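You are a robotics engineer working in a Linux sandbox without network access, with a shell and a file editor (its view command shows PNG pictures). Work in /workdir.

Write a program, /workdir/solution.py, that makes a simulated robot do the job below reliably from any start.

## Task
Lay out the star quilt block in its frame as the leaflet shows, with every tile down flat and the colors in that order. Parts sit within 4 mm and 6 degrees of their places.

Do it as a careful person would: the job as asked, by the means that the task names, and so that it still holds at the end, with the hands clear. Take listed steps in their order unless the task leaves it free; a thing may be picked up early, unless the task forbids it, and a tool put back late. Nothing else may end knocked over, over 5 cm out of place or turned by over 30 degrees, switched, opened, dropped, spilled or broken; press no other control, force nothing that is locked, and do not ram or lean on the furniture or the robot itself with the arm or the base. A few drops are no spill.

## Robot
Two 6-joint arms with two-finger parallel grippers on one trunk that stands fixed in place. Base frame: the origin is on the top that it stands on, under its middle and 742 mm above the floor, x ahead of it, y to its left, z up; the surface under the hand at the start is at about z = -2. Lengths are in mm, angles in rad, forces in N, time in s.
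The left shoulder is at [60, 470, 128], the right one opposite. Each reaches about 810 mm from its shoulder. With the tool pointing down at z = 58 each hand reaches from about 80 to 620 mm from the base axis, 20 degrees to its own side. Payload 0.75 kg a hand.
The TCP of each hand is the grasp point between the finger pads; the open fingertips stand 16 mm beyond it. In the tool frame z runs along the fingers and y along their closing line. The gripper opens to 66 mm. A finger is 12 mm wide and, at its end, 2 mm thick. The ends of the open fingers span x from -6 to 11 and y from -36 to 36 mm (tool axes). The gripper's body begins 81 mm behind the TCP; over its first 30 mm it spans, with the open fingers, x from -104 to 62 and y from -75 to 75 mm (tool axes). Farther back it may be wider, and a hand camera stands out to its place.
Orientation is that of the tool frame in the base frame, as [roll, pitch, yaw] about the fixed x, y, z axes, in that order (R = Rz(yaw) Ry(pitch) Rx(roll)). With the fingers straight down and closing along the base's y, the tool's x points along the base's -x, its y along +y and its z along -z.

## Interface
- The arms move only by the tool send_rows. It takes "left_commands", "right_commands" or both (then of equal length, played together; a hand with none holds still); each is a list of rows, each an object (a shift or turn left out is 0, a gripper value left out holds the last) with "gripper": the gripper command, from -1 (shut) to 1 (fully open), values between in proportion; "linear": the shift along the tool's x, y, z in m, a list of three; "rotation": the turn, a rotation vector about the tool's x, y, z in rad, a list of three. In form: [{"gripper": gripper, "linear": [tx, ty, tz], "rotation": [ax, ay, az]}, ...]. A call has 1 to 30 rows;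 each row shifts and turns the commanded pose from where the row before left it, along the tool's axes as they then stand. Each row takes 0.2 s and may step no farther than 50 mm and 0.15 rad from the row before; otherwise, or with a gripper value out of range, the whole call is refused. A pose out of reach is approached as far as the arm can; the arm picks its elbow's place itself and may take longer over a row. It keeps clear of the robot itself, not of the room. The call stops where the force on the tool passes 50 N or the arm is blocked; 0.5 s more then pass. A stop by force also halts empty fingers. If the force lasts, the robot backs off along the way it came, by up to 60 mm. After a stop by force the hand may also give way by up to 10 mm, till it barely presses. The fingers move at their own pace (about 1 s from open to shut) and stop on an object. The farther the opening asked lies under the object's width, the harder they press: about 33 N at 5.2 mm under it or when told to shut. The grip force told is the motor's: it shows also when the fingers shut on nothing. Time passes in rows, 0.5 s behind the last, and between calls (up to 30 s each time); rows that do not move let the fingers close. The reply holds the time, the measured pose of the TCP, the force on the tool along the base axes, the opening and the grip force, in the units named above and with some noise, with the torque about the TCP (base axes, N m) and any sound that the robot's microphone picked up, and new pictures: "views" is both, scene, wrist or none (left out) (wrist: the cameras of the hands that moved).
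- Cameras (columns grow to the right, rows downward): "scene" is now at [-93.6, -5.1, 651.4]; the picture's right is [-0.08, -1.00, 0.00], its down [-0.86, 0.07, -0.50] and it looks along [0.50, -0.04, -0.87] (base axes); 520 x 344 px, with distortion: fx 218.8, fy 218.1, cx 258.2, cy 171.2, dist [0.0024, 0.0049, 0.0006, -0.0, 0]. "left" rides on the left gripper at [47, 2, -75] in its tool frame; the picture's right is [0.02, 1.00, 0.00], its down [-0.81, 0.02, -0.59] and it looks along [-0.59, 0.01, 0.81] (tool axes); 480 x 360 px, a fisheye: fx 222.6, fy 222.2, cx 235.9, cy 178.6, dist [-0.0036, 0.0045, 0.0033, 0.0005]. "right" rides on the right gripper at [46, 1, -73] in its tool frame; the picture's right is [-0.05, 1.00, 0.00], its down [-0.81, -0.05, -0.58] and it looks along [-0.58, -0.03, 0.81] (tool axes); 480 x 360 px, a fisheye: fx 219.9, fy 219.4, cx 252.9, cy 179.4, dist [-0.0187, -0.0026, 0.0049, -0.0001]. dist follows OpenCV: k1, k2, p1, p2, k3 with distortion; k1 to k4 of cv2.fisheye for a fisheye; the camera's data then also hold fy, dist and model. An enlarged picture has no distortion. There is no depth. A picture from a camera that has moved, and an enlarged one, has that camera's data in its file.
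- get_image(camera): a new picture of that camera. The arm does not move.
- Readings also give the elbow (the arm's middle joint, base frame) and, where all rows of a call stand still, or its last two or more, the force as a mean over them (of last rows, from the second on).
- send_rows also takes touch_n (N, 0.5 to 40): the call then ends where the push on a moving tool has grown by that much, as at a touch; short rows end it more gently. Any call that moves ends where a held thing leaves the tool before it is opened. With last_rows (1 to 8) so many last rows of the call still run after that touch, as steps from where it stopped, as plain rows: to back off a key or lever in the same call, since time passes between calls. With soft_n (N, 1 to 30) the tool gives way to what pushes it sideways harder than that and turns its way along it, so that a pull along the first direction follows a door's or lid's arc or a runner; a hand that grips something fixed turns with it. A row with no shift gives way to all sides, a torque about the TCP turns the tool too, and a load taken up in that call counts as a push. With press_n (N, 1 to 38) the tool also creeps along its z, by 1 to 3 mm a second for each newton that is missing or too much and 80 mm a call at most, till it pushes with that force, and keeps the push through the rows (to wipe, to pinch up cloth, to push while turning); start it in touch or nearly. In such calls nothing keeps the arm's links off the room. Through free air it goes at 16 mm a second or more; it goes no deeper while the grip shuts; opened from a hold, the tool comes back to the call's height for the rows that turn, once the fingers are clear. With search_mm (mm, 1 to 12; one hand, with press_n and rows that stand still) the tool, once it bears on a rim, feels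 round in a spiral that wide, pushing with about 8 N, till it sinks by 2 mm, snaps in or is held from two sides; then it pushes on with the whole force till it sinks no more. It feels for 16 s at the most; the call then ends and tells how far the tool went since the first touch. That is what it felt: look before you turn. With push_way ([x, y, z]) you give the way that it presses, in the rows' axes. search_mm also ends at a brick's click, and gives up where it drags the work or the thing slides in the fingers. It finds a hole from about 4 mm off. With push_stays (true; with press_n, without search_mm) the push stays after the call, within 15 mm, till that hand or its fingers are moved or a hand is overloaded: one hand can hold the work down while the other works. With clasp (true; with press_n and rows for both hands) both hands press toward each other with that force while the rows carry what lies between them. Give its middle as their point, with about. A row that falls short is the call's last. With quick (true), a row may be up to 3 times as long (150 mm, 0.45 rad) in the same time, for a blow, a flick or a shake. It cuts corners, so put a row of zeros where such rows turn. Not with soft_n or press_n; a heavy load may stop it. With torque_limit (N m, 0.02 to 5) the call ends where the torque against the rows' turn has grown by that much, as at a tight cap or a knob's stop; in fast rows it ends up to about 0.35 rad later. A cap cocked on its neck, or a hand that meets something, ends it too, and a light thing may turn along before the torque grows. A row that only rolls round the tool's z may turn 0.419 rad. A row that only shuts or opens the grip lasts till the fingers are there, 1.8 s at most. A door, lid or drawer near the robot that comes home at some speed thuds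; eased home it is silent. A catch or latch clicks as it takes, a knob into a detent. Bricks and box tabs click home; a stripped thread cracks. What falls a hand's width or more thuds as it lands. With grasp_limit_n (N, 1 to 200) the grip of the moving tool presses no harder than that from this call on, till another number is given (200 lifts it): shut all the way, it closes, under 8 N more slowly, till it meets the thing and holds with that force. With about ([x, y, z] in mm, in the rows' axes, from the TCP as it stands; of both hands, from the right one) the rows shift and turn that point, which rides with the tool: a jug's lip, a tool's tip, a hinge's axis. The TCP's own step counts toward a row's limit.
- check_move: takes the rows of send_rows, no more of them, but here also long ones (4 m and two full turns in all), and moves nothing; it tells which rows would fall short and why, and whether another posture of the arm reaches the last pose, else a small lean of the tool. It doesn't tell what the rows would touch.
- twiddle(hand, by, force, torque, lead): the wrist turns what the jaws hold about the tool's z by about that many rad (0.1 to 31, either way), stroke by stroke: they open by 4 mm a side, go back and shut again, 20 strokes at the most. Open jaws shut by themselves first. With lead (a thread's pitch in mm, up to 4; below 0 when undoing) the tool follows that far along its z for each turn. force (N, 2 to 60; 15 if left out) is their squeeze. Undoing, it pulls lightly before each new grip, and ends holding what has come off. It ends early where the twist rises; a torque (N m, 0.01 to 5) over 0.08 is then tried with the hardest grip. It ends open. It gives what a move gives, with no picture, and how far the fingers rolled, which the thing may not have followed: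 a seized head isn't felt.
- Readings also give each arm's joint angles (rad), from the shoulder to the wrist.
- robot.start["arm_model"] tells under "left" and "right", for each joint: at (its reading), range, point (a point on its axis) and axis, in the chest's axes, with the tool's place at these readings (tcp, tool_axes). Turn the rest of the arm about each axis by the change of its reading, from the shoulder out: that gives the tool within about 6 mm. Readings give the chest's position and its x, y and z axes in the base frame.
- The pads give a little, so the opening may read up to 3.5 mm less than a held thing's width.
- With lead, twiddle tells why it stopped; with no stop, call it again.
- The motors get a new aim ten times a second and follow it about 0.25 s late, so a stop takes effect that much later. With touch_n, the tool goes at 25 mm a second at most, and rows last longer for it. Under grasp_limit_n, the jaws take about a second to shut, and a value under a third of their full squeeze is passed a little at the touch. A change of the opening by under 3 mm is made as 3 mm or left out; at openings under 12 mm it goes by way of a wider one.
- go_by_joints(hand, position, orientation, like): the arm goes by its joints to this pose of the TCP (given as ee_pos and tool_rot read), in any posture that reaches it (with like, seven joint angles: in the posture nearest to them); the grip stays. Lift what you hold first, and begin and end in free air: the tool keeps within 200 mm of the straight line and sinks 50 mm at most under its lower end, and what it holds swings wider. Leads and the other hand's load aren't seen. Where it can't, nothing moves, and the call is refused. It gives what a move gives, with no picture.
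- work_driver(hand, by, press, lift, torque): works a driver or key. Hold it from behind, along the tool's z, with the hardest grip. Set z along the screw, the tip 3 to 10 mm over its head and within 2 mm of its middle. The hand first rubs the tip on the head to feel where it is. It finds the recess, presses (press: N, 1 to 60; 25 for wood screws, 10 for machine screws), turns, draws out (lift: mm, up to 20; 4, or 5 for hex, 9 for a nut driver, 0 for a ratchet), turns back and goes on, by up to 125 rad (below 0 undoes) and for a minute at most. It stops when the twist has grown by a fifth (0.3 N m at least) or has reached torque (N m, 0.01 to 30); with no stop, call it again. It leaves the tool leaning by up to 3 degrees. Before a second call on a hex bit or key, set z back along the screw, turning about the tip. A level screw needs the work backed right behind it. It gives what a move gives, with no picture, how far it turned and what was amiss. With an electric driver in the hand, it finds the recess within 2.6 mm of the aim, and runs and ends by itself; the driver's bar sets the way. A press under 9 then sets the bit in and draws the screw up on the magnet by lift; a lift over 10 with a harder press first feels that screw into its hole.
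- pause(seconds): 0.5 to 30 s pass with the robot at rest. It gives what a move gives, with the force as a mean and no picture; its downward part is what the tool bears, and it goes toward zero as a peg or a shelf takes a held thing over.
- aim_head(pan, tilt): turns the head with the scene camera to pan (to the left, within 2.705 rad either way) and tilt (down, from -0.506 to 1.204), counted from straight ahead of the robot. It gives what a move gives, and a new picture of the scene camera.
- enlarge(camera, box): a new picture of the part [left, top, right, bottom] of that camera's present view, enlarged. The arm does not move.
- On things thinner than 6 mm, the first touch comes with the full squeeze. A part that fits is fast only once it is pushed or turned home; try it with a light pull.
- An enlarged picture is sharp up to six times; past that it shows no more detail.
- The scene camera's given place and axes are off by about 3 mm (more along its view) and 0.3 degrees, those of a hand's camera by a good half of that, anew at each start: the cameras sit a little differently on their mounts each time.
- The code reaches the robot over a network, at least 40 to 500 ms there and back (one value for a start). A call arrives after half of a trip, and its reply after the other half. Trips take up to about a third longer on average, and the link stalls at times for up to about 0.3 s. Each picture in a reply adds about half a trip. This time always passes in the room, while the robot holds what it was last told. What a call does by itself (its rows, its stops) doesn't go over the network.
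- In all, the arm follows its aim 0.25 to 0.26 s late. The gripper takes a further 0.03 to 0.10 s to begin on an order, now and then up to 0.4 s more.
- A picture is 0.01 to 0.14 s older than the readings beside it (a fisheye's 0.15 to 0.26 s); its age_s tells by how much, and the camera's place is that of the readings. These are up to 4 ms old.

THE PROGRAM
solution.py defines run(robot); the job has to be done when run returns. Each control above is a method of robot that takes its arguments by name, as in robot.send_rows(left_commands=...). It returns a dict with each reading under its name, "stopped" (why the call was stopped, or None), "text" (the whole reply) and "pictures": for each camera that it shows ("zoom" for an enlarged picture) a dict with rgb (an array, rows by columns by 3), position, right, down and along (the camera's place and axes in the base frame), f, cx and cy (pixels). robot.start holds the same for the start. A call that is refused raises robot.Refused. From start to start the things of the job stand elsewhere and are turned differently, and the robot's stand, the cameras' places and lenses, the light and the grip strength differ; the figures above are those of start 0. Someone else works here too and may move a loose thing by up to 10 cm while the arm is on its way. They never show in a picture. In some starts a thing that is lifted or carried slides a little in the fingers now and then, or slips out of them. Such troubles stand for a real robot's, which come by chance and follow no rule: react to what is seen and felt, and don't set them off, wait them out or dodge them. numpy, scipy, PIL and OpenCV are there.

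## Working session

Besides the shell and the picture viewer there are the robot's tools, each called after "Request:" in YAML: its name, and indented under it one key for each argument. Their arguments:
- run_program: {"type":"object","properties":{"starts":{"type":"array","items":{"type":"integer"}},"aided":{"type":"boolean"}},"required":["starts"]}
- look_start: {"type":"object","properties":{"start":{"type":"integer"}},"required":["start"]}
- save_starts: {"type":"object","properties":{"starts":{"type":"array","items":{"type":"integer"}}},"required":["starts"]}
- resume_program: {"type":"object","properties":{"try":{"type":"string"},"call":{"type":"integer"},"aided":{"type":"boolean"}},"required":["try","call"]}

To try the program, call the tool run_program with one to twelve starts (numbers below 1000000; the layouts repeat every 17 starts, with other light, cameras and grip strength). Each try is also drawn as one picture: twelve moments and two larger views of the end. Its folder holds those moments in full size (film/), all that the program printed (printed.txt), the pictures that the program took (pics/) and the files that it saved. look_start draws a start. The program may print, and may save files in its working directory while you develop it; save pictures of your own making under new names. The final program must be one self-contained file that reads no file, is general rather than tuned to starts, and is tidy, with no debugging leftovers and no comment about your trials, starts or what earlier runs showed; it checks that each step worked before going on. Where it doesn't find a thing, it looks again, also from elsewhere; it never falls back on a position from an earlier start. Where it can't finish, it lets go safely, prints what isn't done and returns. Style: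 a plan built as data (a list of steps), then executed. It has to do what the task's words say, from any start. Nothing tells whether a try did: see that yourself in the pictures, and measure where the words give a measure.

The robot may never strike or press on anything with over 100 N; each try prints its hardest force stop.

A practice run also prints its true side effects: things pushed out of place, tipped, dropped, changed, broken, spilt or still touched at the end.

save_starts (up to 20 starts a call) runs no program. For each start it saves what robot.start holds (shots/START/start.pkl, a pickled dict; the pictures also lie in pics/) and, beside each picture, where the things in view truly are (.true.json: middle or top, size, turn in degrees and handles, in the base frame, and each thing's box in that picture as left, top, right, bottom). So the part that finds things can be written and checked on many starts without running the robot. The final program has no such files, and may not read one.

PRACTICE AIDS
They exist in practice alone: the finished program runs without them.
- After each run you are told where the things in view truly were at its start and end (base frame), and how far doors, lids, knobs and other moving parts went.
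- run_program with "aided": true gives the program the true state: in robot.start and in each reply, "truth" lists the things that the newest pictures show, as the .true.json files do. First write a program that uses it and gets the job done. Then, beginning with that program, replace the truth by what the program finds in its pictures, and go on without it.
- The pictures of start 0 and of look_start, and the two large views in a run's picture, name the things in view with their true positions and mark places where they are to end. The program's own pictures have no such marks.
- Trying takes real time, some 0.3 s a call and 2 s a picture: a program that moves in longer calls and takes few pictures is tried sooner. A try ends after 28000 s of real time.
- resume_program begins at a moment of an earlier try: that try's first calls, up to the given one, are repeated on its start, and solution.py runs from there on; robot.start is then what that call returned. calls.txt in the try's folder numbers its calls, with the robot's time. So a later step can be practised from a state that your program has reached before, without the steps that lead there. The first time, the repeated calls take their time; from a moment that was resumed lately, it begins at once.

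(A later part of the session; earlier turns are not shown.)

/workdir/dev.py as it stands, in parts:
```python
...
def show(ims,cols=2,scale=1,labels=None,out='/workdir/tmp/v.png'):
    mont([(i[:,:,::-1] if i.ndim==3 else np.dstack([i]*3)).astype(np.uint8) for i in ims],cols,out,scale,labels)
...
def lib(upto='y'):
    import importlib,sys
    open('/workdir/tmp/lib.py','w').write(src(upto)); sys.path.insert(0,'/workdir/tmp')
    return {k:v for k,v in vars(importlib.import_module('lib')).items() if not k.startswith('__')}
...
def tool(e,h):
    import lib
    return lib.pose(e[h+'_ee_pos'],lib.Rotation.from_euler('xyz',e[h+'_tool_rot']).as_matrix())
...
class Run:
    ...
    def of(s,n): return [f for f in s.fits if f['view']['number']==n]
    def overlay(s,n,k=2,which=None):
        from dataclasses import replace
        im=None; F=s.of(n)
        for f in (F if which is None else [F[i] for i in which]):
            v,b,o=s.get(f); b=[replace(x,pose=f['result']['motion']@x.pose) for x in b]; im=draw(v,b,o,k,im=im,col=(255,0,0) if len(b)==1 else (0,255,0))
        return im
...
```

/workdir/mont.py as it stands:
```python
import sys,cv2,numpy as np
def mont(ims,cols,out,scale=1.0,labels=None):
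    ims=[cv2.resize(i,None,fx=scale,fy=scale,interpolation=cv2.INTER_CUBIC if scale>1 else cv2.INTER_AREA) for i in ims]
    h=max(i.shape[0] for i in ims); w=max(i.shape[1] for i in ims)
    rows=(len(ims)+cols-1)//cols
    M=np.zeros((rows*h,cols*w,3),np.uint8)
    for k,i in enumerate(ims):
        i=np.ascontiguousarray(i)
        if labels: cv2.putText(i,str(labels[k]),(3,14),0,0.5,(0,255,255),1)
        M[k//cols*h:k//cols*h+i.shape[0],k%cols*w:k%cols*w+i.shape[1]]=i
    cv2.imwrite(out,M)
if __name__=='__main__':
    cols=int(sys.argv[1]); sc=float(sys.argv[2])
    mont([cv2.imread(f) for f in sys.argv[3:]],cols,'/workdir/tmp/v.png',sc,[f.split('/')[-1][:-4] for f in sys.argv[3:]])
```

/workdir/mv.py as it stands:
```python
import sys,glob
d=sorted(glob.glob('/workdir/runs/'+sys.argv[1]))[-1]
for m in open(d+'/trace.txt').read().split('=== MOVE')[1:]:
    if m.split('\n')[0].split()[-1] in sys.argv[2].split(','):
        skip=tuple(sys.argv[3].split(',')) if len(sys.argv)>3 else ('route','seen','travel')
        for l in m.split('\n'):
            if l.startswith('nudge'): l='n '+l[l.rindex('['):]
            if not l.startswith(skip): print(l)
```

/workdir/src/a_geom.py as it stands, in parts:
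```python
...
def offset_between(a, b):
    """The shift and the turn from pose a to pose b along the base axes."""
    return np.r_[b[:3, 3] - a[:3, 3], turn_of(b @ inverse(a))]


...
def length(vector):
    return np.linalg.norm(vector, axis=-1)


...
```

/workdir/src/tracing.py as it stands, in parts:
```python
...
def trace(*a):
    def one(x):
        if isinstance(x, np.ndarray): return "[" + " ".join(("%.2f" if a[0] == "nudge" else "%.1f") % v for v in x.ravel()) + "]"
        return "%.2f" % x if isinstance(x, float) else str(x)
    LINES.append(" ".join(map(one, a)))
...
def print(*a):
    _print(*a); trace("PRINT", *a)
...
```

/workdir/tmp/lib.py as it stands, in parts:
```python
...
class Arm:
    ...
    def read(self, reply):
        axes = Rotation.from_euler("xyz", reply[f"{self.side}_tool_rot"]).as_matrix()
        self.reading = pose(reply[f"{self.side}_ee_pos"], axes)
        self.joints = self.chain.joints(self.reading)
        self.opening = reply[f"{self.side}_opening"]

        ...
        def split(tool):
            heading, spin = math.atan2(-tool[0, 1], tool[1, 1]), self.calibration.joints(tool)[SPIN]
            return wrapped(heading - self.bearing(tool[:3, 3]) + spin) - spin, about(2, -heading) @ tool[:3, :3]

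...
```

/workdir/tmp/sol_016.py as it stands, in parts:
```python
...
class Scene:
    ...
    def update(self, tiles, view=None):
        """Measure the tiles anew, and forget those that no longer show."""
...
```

```bash
cd /workdir && python3 mv.py 018_start18 579
```

```text
 yellow left [472.0 217.0 13.3] [372.9 36.9] 0.91 call 579
glide [0.2 -2.1 0.9 -0.1 0.0 0.0]
sight [-0.2 -3.4 -7.7 -0.9 3.3 -1.9] 0.80 # 150
glide [0.6 -2.5 2.2 -0.3 -0.0 0.1]
sight [-0.3 0.2 2.4 0.1 -0.3 -0.1] 0.79 # 151
n [-1.04 -1.09 1.12 -0.31 0.43 -0.45]
n [-0.94 -1.32 0.84 0.31 0.30 -0.44]
n [-0.57 -1.52 0.50 0.56 0.17 -0.07]
n [-0.49 -1.52 0.49 0.67 0.12 -0.19]
n [-0.48 -1.54 0.63 1.10 -0.19 -0.61]
n [-0.66 -1.16 1.29 1.58 -0.19 -0.33]
n [0.50 -2.03 1.11 0.71 0.11 -0.08]
n [0.08 -1.74 1.10 0.79 0.13 -0.10]
shut 12.00
glide [0.2 0.7 0.3 0.2 -0.1 0.1]
hold [0.0 0.5 0.6 0.2 0.1 0.2] 0.91 12.00 # 152
hold [-0.0 0.5 -0.3 0.0 -0.1 -0.2] 0.81 12.00 # 153
locate [0.1 0.2 -0.3 0.0 -0.1 0.0] sd [0.1 0.1 0.1 0.1 0.1 0.0] 0.76 453 # 153
glide [0.6 -1.5 -0.7 -0.1 0.1 -0.2]
hold [-1.6 -0.1 -0.4 5.1 -2.9 0.1] 0.85 12.00 # 154
locate [0.3 0.2 0.1 0.0 0.1 -0.0] sd [0.1 0.1 0.1 0.0 0.1 0.0] 0.76 438 # 154
n [-0.58 -1.21 0.65 0.30 -0.37 -0.21]
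gate 0.97 0.59 [10.2 10.7 11.1 10.6]
n [2.57 0.17 -0.00 0.71 -0.05 0.31]
entered -1.55 [2.4 3.0 3.7 3.1]
n [1.91 -0.56 1.34 0.94 0.40 0.00]
n [-0.34 -0.99 4.09 1.14 0.66 0.06]
n [1.92 -1.75 1.72 -0.14 0.18 -0.20]
n [-0.03 -0.56 2.00 0.39 0.50 -0.02]
n [-0.03 -0.68 2.22 0.45 0.65 0.12]
n [0.49 -1.42 2.44 0.55 0.87 0.15]
n [0.70 -1.53 2.73 0.87 1.03 -0.37]
n [1.22 -3.12 2.65 0.07 0.57 -0.12]
n [0.29 -1.73 3.68 0.25 0.88 0.12]
n [0.91 -3.00 2.89 -0.48 0.49 -0.16]
home [0.7 -3.2 2.8 -0.5 0.5 -0.2]
RETRY [3.4 2.7 2.2 2.9]
glide [0.8 -1.8 -0.1 0.1 0.5 -0.0]
hold [0.7 -0.0 -0.1 -0.1 -0.1 0.8] 0.77 12.00 # 155
locate [0.4 0.7 -0.3 0.2 -0.0 0.1] sd [0.1 0.1 0.1 0.1 0.1 0.0] 0.58 350 # 155
n [1.37 -3.23 6.88 -0.14 0.40 -0.27]
n [-0.10 -0.80 -2.19 1.16 1.01 -0.13]
n [1.35 -1.87 -1.77 0.06 0.34 -0.15]
n [0.62 -1.06 -0.56 0.17 0.38 -0.06]
gate 0.97 0.51 [9.4 9.2 9.4 9.6]
n [-0.21 -0.78 0.11 0.81 0.90 0.14]
entered 0.38 [2.7 2.7 3.5 3.6]
n [-0.48 -1.14 0.99 0.76 0.70 0.11]
n [-0.06 -1.33 1.18 0.78 0.64 -0.06]
n [0.04 -1.33 1.38 0.78 0.64 -0.06]
n [0.04 -1.33 1.48 0.78 0.64 -0.06]
n [0.04 -1.33 1.78 0.78 0.64 -0.06]
n [0.04 -1.33 1.98 0.78 0.64 -0.06]
n [0.14 -1.33 2.28 0.77 0.64 -0.06]
n [0.35 -1.85 2.39 0.65 0.66 -0.10]
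n [0.56 -1.79 2.30 -0.27 0.05 0.12]
n [-0.48 -0.08 2.38 0.17 0.26 0.10]
home [-0.6 -0.0 2.4 0.2 0.3 0.1]
RETRY [2.3 2.2 2.4 2.5]
glide [0.4 -1.9 1.7 0.0 0.2 -0.3]
hold [0.7 -1.1 -4.5 -8.3 1.4 0.5] 0.79 12.00 # 156
locate [0.1 0.3 -0.3 0.1 -0.1 0.0] sd [0.1 0.1 0.1 0.1 0.1 0.0] 0.57 350 # 156
n [-1.13 -1.30 -1.15 -0.18 0.47 0.11]
n [-1.06 1.98 -0.54 0.55 0.32 0.21]
n [0.54 -2.67 0.64 -0.56 -0.04 -0.12]
n [-1.05 0.52 1.22 0.39 0.44 0.03]
n [0.29 -0.23 -1.76 0.39 0.13 0.06]
gate 0.97 0.82 [7.9 8.1 8.5 8.3]
n [0.28 -0.32 -0.48 0.65 0.34 0.05]
entered 0.93 [2.0 2.3 3.0 2.7]
n [0.93 0.10 1.74 0.65 0.35 0.15]
n [1.03 -0.00 1.63 0.65 0.35 0.15]
n [0.83 -0.20 1.63 0.74 0.38 0.08]
n [0.93 -0.20 1.83 0.74 0.38 0.08]
n [1.03 -0.51 2.03 0.74 0.38 0.08]
n [0.63 -0.93 2.45 0.65 0.47 0.05]
n [0.73 -1.23 2.65 0.65 0.47 0.05]
n [0.83 -1.32 2.83 0.74 0.39 0.07]
n [0.94 -1.42 2.83 0.74 0.38 0.01]
n [1.04 -1.42 3.03 0.74 0.38 0.01]
home [0.9 -1.1 3.0 0.7 0.4 0.0]
RETRY [2.5 2.8 3.6 3.3]
glide [-1.9 1.0 -4.6 0.9 0.5 0.1]
hold [0.1 -0.2 0.2 0.0 0.2 -0.3] 0.74 12.00 # 157
locate [0.2 0.9 0.5 0.0 -0.1 -0.0] sd [0.1 0.1 0.1 0.1 0.1 0.0] 0.55 369 # 157
n [1.31 0.61 -0.68 0.43 0.18 0.38]
n [-1.02 -1.20 -0.17 0.51 0.21 -0.21]
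n [-0.11 -0.41 0.65 0.49 0.26 -0.05]
gate 0.97 0.83 [10.2 10.4 10.9 10.8]
n [-0.33 -0.80 -1.21 0.79 0.55 0.31]
entered 0.37 [1.2 1.4 2.3 2.1]
n [0.01 -0.20 0.42 1.01 0.82 0.03]
home [-0.4 0.3 2.2 1.0 0.8 0.0]
frame [-0.2 0.1 0.0 0.0 0.0 -0.0] 0.97
RESULT yellow [0.1 -0.4 0.0 0.0 0.0 -0.1]
```

```bash
cd /workdir && cat > t27.py <<'E'
from dev import *
globals().update(lib()); import lib as B
import re
rows=[]
for d in sorted(glob.glob('runs/018_*')):
    R=Run(os.path.basename(d))
    for i,l in enumerate(R.lines):
        if l.startswith('=== MOVE'): kind,side=l.split()[2:4]; c=l.split()[-1]
        if l.startswith('home'): hi=i; home=np.array(re.findall(r'\[([^\]]*)\]',l)[0].split(),float)
        if l.startswith('RESULT'):
            r=np.array(re.findall(r'\[([^\]]*)\]',l)[0].split(),float)
            if abs(r[:2]).max()>20: continue
            k=next(k for k,e in enumerate(R.calls) if e['line']>hi)
            a,b=R.calls[k-1],R.calls[k]
            ta,tb=tool(a,side),tool(b,side)
            rows.append((length((r-home)[:2]),d[-2:],kind,side,c,(r-home)[:2],home[2],offset_between(ta,tb)*[1,1,1,57,57,57],a[side+'_ft_force'],np.degrees(np.arccos(-ta[2,2])),np.degrees(np.arctan2(ta[1,1],ta[0,1]))))
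rows.sort(key=lambda r:-r[0])
print(np.percentile([r[0] for r in rows],[50,75,90,95,99]), np.percentile([r[6] for r in rows],[1,10,50,90,99]))
np.set_printoptions(precision=1)
for r in rows[:10]: print('%.1f'%r[0],*r[1:5],r[5],r[6],r[7],r[8],'%.0f %.0f'%r[9:])
print(np.percentile([r[7][2] for r in rows],[0,1,10,50,90]))
E
python3 t27.py; for s in 14 16 19 21 23 25; do awk '/=== MOVE/{n=0} /^hold/{n++; l=$0; gsub(/[\[\]]/,""); if ($4<-2||$7>4||$7<-4) print n, l}' runs/018_start$s/trace.txt; done
```

```text
[0.36 0.54 0.8  1.06 1.44] [-0.6  0.3  1.1  1.8  2.2]
3.4 20 square left 81 [ 2.3 -2.5] 1.5 [-1.3  1.7 -1.3  0.4  0.5 -0.2] [0.0, -0.5, 3.8] 21 134
3.2 22 pink left 408 [ 3.2 -0.5] 1.1 [-1.7  1.6 -4.5  0.7  0.5 -0.1] [1.5, -1.5, 2.1] 21 163
1.3 20 square right 118 [-1.  -0.8] 0.0 [ 0.4 -0.6 -0.3 -0.1 -0.2  0.2] [3.9, 4.2, -0.4] 20 29
1.2 16 yellow right 524 [-1.   0.7] 2.1 [ 0.3 -0.4  0.1 -0.2 -0.2 -0.2] [-4.3, -4.5, -1.5] 15 43
1.2 17 navy right 369 [-0.2 -1.2] 0.7 [ 0.  -0.6  0.  -0.1  0.  -0. ] [-0.1, 1.0, -1.3] 22 -113
1.2 20 triangle right 312 [-1.2  0. ] 1.0 [-0.4  0.   0.2 -0.2 -0.1  0.3] [0.1, 0.5, -0.5] 20 -91
1.1 20 triangle left 344 [-0.7 -0.9] 0.6 [-0.1 -0.9 -0.1 -0.3 -0.   0. ] [6.2, -6.9, -1.5] 17 -104
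1.1 21 yellow left 565 [ 0.3 -1.1] 1.6 [ 0.  -0.4 -0.3 -0.  -0.1 -0.2] [3.3, -5.2, 0.6] 21 -106
1.1 23 triangle left 247 [ 1.  -0.5] -0.1 [ 0.1 -0.1  0.  -0.2  0.   0.2] [2.9, -7.6, -1.1] 20 -95
1.1 23 navy right 333 [0.  1.1] 0.8 [-0.9 -0.2 -1.  -0.   0.2  0.2] [-0.9, -1.1, 3.0] 17 18
[-4.5 -3.2 -1.  -0.1  0.2]
1 hold [-0.5 0.2 -2.2 0.2 -0.2 0.1] 0.76 12.00 # 64
2 hold [0.1 -0.2 -0.7 -0.1 -0.1 -4.2] 0.83 12.10 # 83
2 hold [-0.0 0.1 0.3 0.4 -0.1 5.3] 0.96 12.00 # 89
2 hold [0.3 -0.2 -4.0 -0.3 -0.3 -0.1] 0.90 12.00 # 107
4 hold [-0.9 0.1 -2.5 -8.0 2.3 -2.7] 0.68 12.00 # 139
2 hold [0.0 0.0 -0.5 -0.1 -0.1 5.4] 0.79 12.20 # 65
2 hold [0.3 0.6 -7.4 4.4 -0.5 0.4] 0.85 11.80 # 89
2 hold [-0.3 -0.0 -5.7 0.0 -0.5 0.6] 0.85 11.20 # 108
2 hold [-0.1 0.0 -0.2 0.2 0.0 4.3] 0.87 12.20 # 72
3 hold [0.0 -0.2 -9.0 0.3 2.2 0.1] 0.86 12.20 # 163
2 hold [-0.0 -0.1 -0.1 -0.4 -0.0 -5.4] 0.96 10.60 # 66
2 hold [-0.0 0.1 -5.5 0.2 -0.1 -0.1] 0.94 10.60 # 78
2 hold [0.1 -0.0 -5.1 -0.2 0.4 0.3] 0.98 12.20 # 60
2 hold [0.2 0.0 -0.3 0.1 -0.1 6.9] 0.99 12.20 # 126
```

```bash
cd /workdir && cat > t28.py <<'E'
from dev import *
globals().update(lib()); import lib as B
R=Run('018_start18')
np.set_printoptions(precision=1)
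for e in R.calls[579:600]:
    print(e['n'],e['name'][:5],e['left_ee_pos'],np.array(e['left_tool_rot'])*57.3,e['left_ft_force'],e['left_ft_torque'],np.degrees(e['left_joint angles'])[[0,1,3,4,5,6]])
show([R.overlay(n,1) for n in (150,151,154,156)],2,1.3)
E
python3 t28.py; python3 - <<'E'
import glob,re,numpy as np
for d in sorted(glob.glob('/workdir/runs/018_*')):
    for m in open(d+'/trace.txt').read().split('=== MOVE')[1:]:
        p=m.split('shut')[0]
        if 'shut' in m and p.count('nudge')>=5: print(d[-2:],m.split('\n')[0],p.count('nudge'),[l[l.rindex('['):][:18] for l in p.split('\n') if l.startswith('nudge')][-4:])
E
```

```text
580 send_ [320.7, 465.4, 277.7] [176.9  -0.2 178.4] [0.7, -0.9, -2.6] [-0.05, -0.06, 0.07] [  3.3 -17.8  99.1  -3.1  99.1   1.2]
581 send_ [465.3, 220.5, 81.0] [ 177.4  -17.2 -110.7] [-5.7, 3.4, 0.1] [0.06, 0.03, -0.09] [24.4 27.8 80.5 18.  74.1 88. ]
582 send_ [464.7, 220.3, 64.8] [ 177.3  -17.2 -110.8] [0.5, -0.3, 3.6] [0.1, 0.06, 0.04] [24.5 28.8 82.1 18.3 71.7 87. ]
583 pause [464.7, 220.3, 64.8] [ 177.4  -17.2 -110.8] [0.4, -0.1, 2.3] [0.08, 0.04, 0.04] [24.5 28.8 82.1 18.3 71.7 87. ]
14  square left [453.1 524.3 12.4] [431.1 178.1] 0.65 call 81 6 ['[-0.20 0.22 -1.38 ', '[0.20 0.20 -1.48 -', '[0.30 0.20 -1.48 -', '[0.30 0.30 -0.97 -']
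14  square right [593.1 -312.3 11.3] [447.5 26.7] 1.57 call 173 7 ['[-0.97 0.07 -2.57 ', '[-1.17 -0.03 -1.97', '[-0.18 0.60 -1.25 ', '[0.33 0.12 -0.61 0']
17  square left [438.9 309.6 11.8] [246.5 49.8] 0.68 call 81 6 ['[-0.08 0.56 -1.36 ', '[-0.56 0.77 -1.46 ', '[-0.79 0.19 -1.49 ', '[0.25 -0.61 0.07 0']
17  square left [108.7 256.3 2.3] [386.9 50.9] 0.70 call 114 5 ['[0.26 -1.82 -0.58 ', '[0.28 -1.42 -0.38 ', '[-0.12 -1.32 -0.29', '[0.27 0.74 0.39 1.']
18  pink left [194.9 8.4 8.7] [297.0 3.6] 0.74 call 425 5 ['[0.02 -0.18 -1.02 ', '[-0.18 -0.08 -1.02', '[-0.40 0.32 -1.02 ', '[0.21 -0.38 0.10 1']
18  yellow left [472.0 217.0 13.3] [372.9 36.9] 0.91 call 579 8 ['[-0.48 -1.54 0.63 ', '[-0.66 -1.16 1.29 ', '[0.50 -2.03 1.11 0', '[0.08 -1.74 1.10 0']
20  square left [444.9 373.6 12.5] [473.2 114.6] 0.80 call 156 6 ['[0.62 0.60 -1.42 0', '[0.51 0.29 -1.42 0', '[0.52 0.20 -1.44 0', '[0.61 0.19 -1.02 0']
20  triangle right [445.7 -328.8 12.5] [400.2 -54.9] 0.76 call 312 5 ['[-1.13 -0.09 -1.60', '[-1.43 0.00 -1.60 ', '[-0.93 0.31 -1.80 ', '[-0.52 0.11 -0.37 ']
22  square right [471.8 -522.0 12.4] [429.8 -210.9] 0.66 call 84 5 ['[-0.41 -0.93 -2.04', '[0.60 -1.22 -2.21 ', '[0.61 -0.41 -1.71 ', '[0.61 -0.41 -0.59 ']
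22  triangle right [297.9 -504.0 12.4] [351.8 -214.9] 0.65 call 208 7 ['[1.58 -0.33 0.42 0', '[-1.14 0.79 -0.61 ', '[2.21 -0.17 1.07 -', '[-0.12 -0.31 0.67 ']
23  square right [366.8 -502.7 8.5] [447.9 -121.4] 0.66 call 82 5 ['[1.92 0.59 -1.41 0', '[0.71 0.61 -1.25 0', '[-0.11 0.53 -1.18 ', '[0.31 -0.10 -0.55 ']
24  square right [381.4 -307.2 11.7] [277.0 2.1] 0.66 call 81 5 ['[0.67 1.15 -1.79 0', '[1.39 0.43 -0.66 0', '[-0.02 -0.56 -1.08', '[0.80 -0.27 -0.85 ']
25  square left [627.6 467.7 3.2] [319.2 144.6] 0.77 call 118 7 ['[-0.72 -0.24 -2.07', '[-1.02 0.04 -2.27 ', '[-1.12 0.05 -1.47 ', '[-0.92 -0.05 -0.58']
25  square right [468.4 -350.7 12.7] [454.0 -33.7] 0.81 call 155 7 ['[0.37 -1.02 -1.60 ', '[0.67 -0.92 -1.60 ', '[0.77 -0.92 -1.19 ', '[0.96 0.39 -0.27 0']Traceback (most recent call last):
  File "/workdir/t28.py", line 6, in <module>
    print(e['n'],e['name'][:5],e['left_ee_pos'],np.array(e['left_tool_rot'])*57.3,e['left_ft_force'],e['left_ft_torque'],np.degrees(e['left_joint angles'])[[0,1,3,4,5,6]])
                               ~^^^^^^^^^^^^^^^
KeyError: 'left_ee_pos'
```

View /workdir/tmp/v.png

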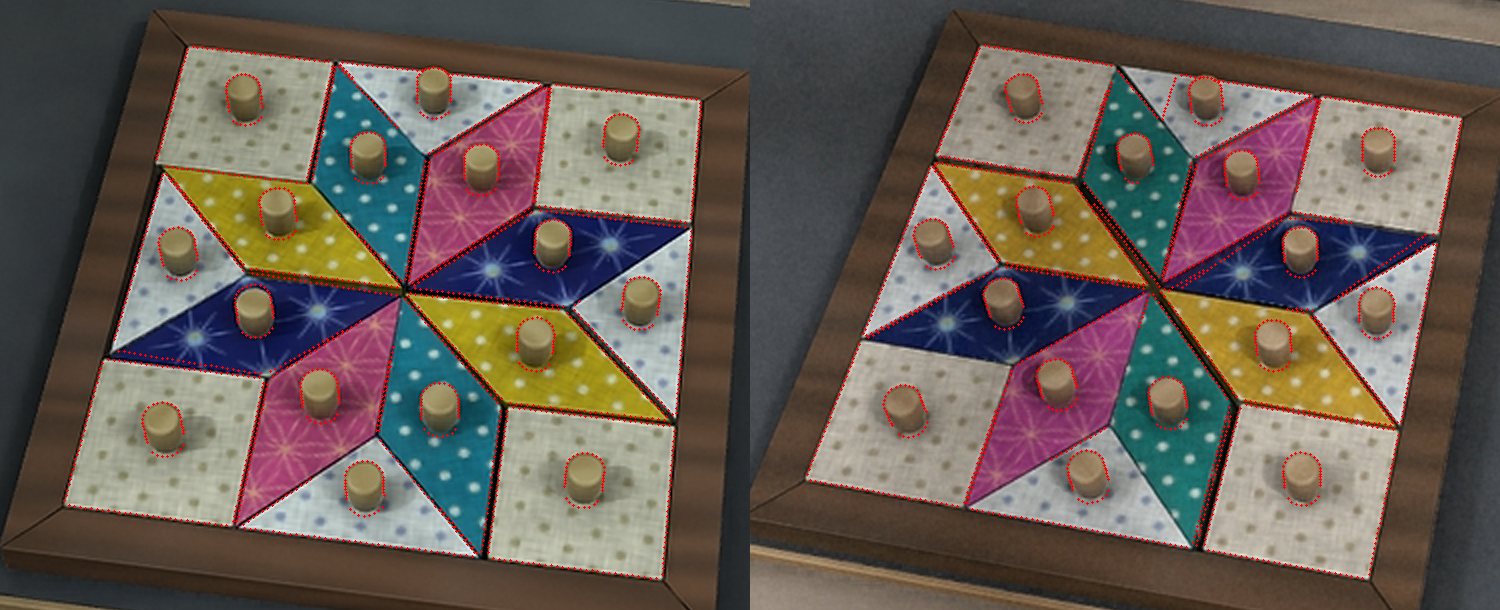

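```bash
cd /workdir && sed -i "s/^for e in R.calls\[579:600\]:/for e in [e for e in R.calls[584:600] if 'left_ee_pos' in e]:/; s/,2,1.3)/,2,1.1)/" t28.py && python3 t28.py; python3 - <<'E'
m=[m for m in open('/workdir/runs/018_start18/trace.txt').read().split('=== MOVE') if 'call 579' in m][0]
print('\n'.join([l for l in m.split('\n') if l.startswith('nudge')][:12]))
E
```

```text
585 send_ [466.5, 221.7, 32.6] [-179.5  -19.2 -114. ] [1.6, -0.6, 2.3] [0.06, 0.04, 0.06] [23.5 30.3 86.6 21.4 64.4 80. ]
586 pause [466.5, 221.6, 32.6] [-179.5  -19.3 -114. ] [0.9, -1.1, 1.1] [0.05, 0.04, 0.06] [23.5 30.4 86.6 21.5 64.4 79.9]
588 send_ [464.8, 222.8, 25.1] [ 179.8  -19.3 -114.4] [-3.6, 1.2, 1.7] [0.08, 0.0, 0.0] [23.4 31.3 86.6 21.6 64.5 79.1]
589 send_ [465.0, 222.6, 24.9] [ 179.6  -18.7 -114.4] [-1.0, 1.7, 1.8] [-0.03, 0.03, -0.07] [23.7 31.3 86.4 20.9 64.5 79.7]
590 send_ [465.4, 222.4, 24.6] [ 179.7  -18.4 -114. ] [-0.7, 0.6, 3.3] [-0.03, 0.09, -0.09] [23.8 31.2 86.4 20.6 64.3 80.3]
591 send_ [465.5, 222.4, 24.6] [ 179.7  -18.3 -114.1] [0.5, 0.2, 3.2] [0.0, 0.07, -0.03] [23.8 31.2 86.4 20.5 64.2 80.4]
592 send_ [465.6, 222.4, 24.8] [ 179.8  -17.8 -114.6] [-2.4, -0.1, 1.4] [-0.09, -0.05, -0.02] [24.  31.2 86.3 19.9 64.3 80.4]
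593 send_ [465.5, 222.8, 25.5] [ 179.6  -17.3 -114.3] [-3.6, 1.0, -0.7] [-0.07, -0.1, -0.06] [24.2 31.2 86.1 19.3 64.5 81.1]
594 send_ [466.5, 221.9, 25.2] [ 179.7  -18.2 -114. ] [-3.0, 0.7, 1.1] [0.01, -0.03, 0.08] [23.9 31.4 86.1 20.3 64.3 80.7]
595 send_ [466.1, 222.2, 25.2] [ 179.6  -18.2 -114. ] [1.7, -2.2, -0.3] [-0.03, -0.08, 0.14] [23.8 31.4 86.1 20.3 64.5 80.6]
596 send_ [466.9, 223.1, 25.1] [ 179.8  -18.1 -114.1] [5.1, -2.9, 2.2] [0.01, 0.0, 0.05] [23.8 31.3 86.2 20.3 64.2 80.5]
597 send_ [467.4, 223.9, 43.0] [ 179.8  -17.8 -113.9] [0.6, 0.3, -3.7] [-0.05, -0.07, -0.05] [23.8 29.8 85.  19.5 66.7 81.7]
598 pause [467.3, 223.9, 43.0] [ 179.8  -17.8 -113.9] [0.4, 0.0, -2.7] [-0.08, -0.07, -0.04] [23.8 29.8 85.  19.5 66.7 81.7]
600 send_ [407.7, 213.4, 81.4] [ 177.9  -19.  -174.3] [-5.3, 2.8, -0.4] [-0.03, -0.03, 0.12] [31.9 29.7 77.6  9.7 89.3 35.7]
nudge [0.24 1.04 0.00 0.00 0.00 0.79] [-0.19 -0.18 0.09 0.02 0.02 -0.00] [-1.04 -1.09 1.12 -0.31 0.43 -0.45]
nudge [-0.16 0.00 -0.00 0.83 -0.37 -0.77] [-0.10 0.05 -0.20 -0.11 0.41 0.11] [-0.94 -1.32 0.84 0.31 0.30 -0.44]
nudge [0.00 -0.00 -0.00 0.44 -0.20 -0.36] [-0.12 -0.03 0.04 -0.17 -0.07 -0.19] [-0.57 -1.52 0.50 0.56 0.17 -0.07]
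nudge [0.00 0.00 0.00 0.40 0.00 0.00] [-0.04 0.03 -0.07 -0.26 0.05 -0.01] [-0.49 -1.52 0.49 0.67 0.12 -0.19]
nudge [0.00 0.00 0.00 0.38 0.00 0.00] [-0.20 -0.04 -0.10 0.20 0.00 -0.05] [-0.48 -1.54 0.63 1.10 -0.19 -0.61]
nudge [0.00 0.00 -0.00 0.34 0.00 -0.52] [-0.14 -0.11 -0.06 0.19 0.11 -0.23] [-0.66 -1.16 1.29 1.58 -0.19 -0.33]
nudge [0.46 0.29 0.00 -0.99 0.00 0.92] [-0.14 -0.03 -0.19 -0.03 0.05 -0.36] [0.50 -2.03 1.11 0.71 0.11 -0.08]
nudge [0.17 0.00 0.24 0.00 0.00 0.42] [-0.18 -0.06 -0.15 0.07 0.02 -0.45] [0.08 -1.74 1.10 0.79 0.13 -0.10]
nudge [0.00 5.18 -8.52 -1.09 8.65 3.11] [0.02 0.16 -0.52 -0.31 0.32 0.41] [-0.58 -1.21 0.65 0.30 -0.37 -0.21]
nudge [0.10 0.81 0.00 0.00 -0.18 -0.19] [0.30 0.21 -0.44 -0.10 0.13 0.07] [2.57 0.17 -0.00 0.71 -0.05 0.31]
nudge [0.00 0.10 -0.00 -0.45 0.00 0.23] [0.09 0.32 -0.84 0.15 0.71 0.30] [1.91 -0.56 1.34 0.94 0.40 0.00]
nudge [-0.16 0.00 0.28 0.00 0.00 -0.20] [-0.01 -0.03 -0.72 -0.19 0.80 0.25] [-0.34 -0.99 4.09 1.14 0.66 0.06]
```

View /workdir/tmp/v.png

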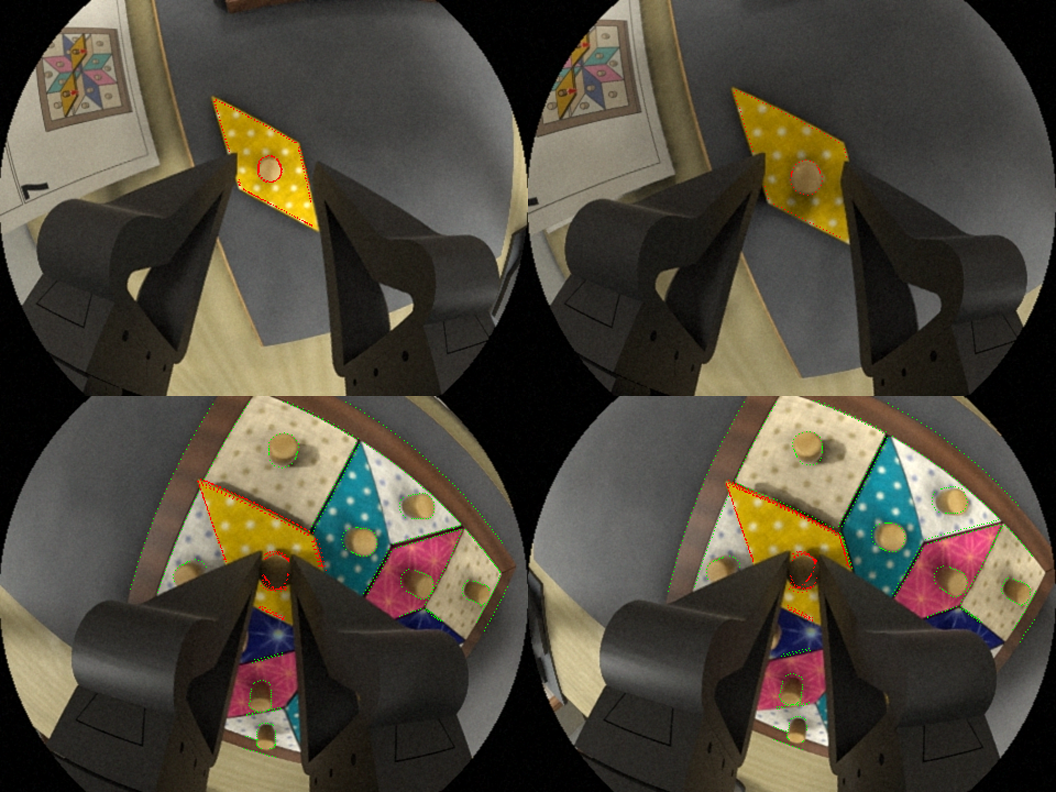

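```bash
cd /workdir && grep -h '^hold' runs/018_start14/trace.txt | sed -n '/# 13[5-9]/p'; grep -h '^hold' runs/018_start25/trace.txt | tail -3; cat > t28.py <<'E'
from dev import *
globals().update(lib()); import lib as B
def crop(R,n):
    F=R.of(n); w=[i for i,f in enumerate(F) if len(f['bodies'])==1]
    near=F[w[0]]['result']['quality']; far=max(w,key=lambda i:F[i]['result']['quality']); b=far if F[far]['result']['quality']>near+.15 else w[0]
    print(n,[round(F[i]['result']['quality'],2) for i in w])
    return R.overlay(n,2,[b])[130:450,330:630]
R=Run('018_start18'); ims=[crop(R,n) for n in (152,153,154,156)]
R=Run('018_start14'); ims+=[crop(R,n) for n in (136,137,138,139)]
show(ims,4,1)
E
python3 t28.py
```

```text
hold [-0.6 0.1 1.0 0.0 1.1 0.3] 0.78 12.00 # 136
hold [-0.1 -0.0 0.1 0.0 -0.1 -0.1] 0.74 12.00 # 137
hold [0.5 -0.1 1.8 6.1 3.6 -0.4] 0.73 12.00 # 138
hold [-0.9 0.1 -2.5 -8.0 2.3 -2.7] 0.68 12.00 # 139
hold [-0.1 -0.3 1.4 -0.3 -3.7 0.1] 0.85 12.60 # 137
hold [-0.1 0.1 -0.3 0.2 3.5 -0.8] 0.92 12.60 # 138
hold [-0.3 0.1 -0.4 0.2 0.2 0.5] 0.69 12.60 # 139
152 [np.float64(0.91)]
153 [np.float64(0.81)]
154 [np.float64(0.37), np.float64(0.67), np.float64(0.8), np.float64(0.81), np.float64(0.65), np.float64(0.67), np.float64(0.7), np.float64(0.85)]
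156 [np.float64(0.61), np.float64(0.78), np.float64(0.5), np.float64(0.6), np.float64(0.73), np.float64(0.76), np.float64(0.79), np.float64(0.59)]
136 [np.float64(0.78)]
137 [np.float64(0.74), np.float64(0.78), np.float64(0.84), np.float64(0.86)]
138 [np.float64(0.54), np.float64(0.57), np.float64(0.67), np.float64(0.73), np.float64(0.66), np.float64(0.65), np.float64(0.67), np.float64(0.65)]
139 [np.float64(0.49), np.float64(0.68), np.float64(0.6), np.float64(0.61), np.float64(0.66), np.float64(0.67), np.float64(0.68), np.float64(0.65)]
```

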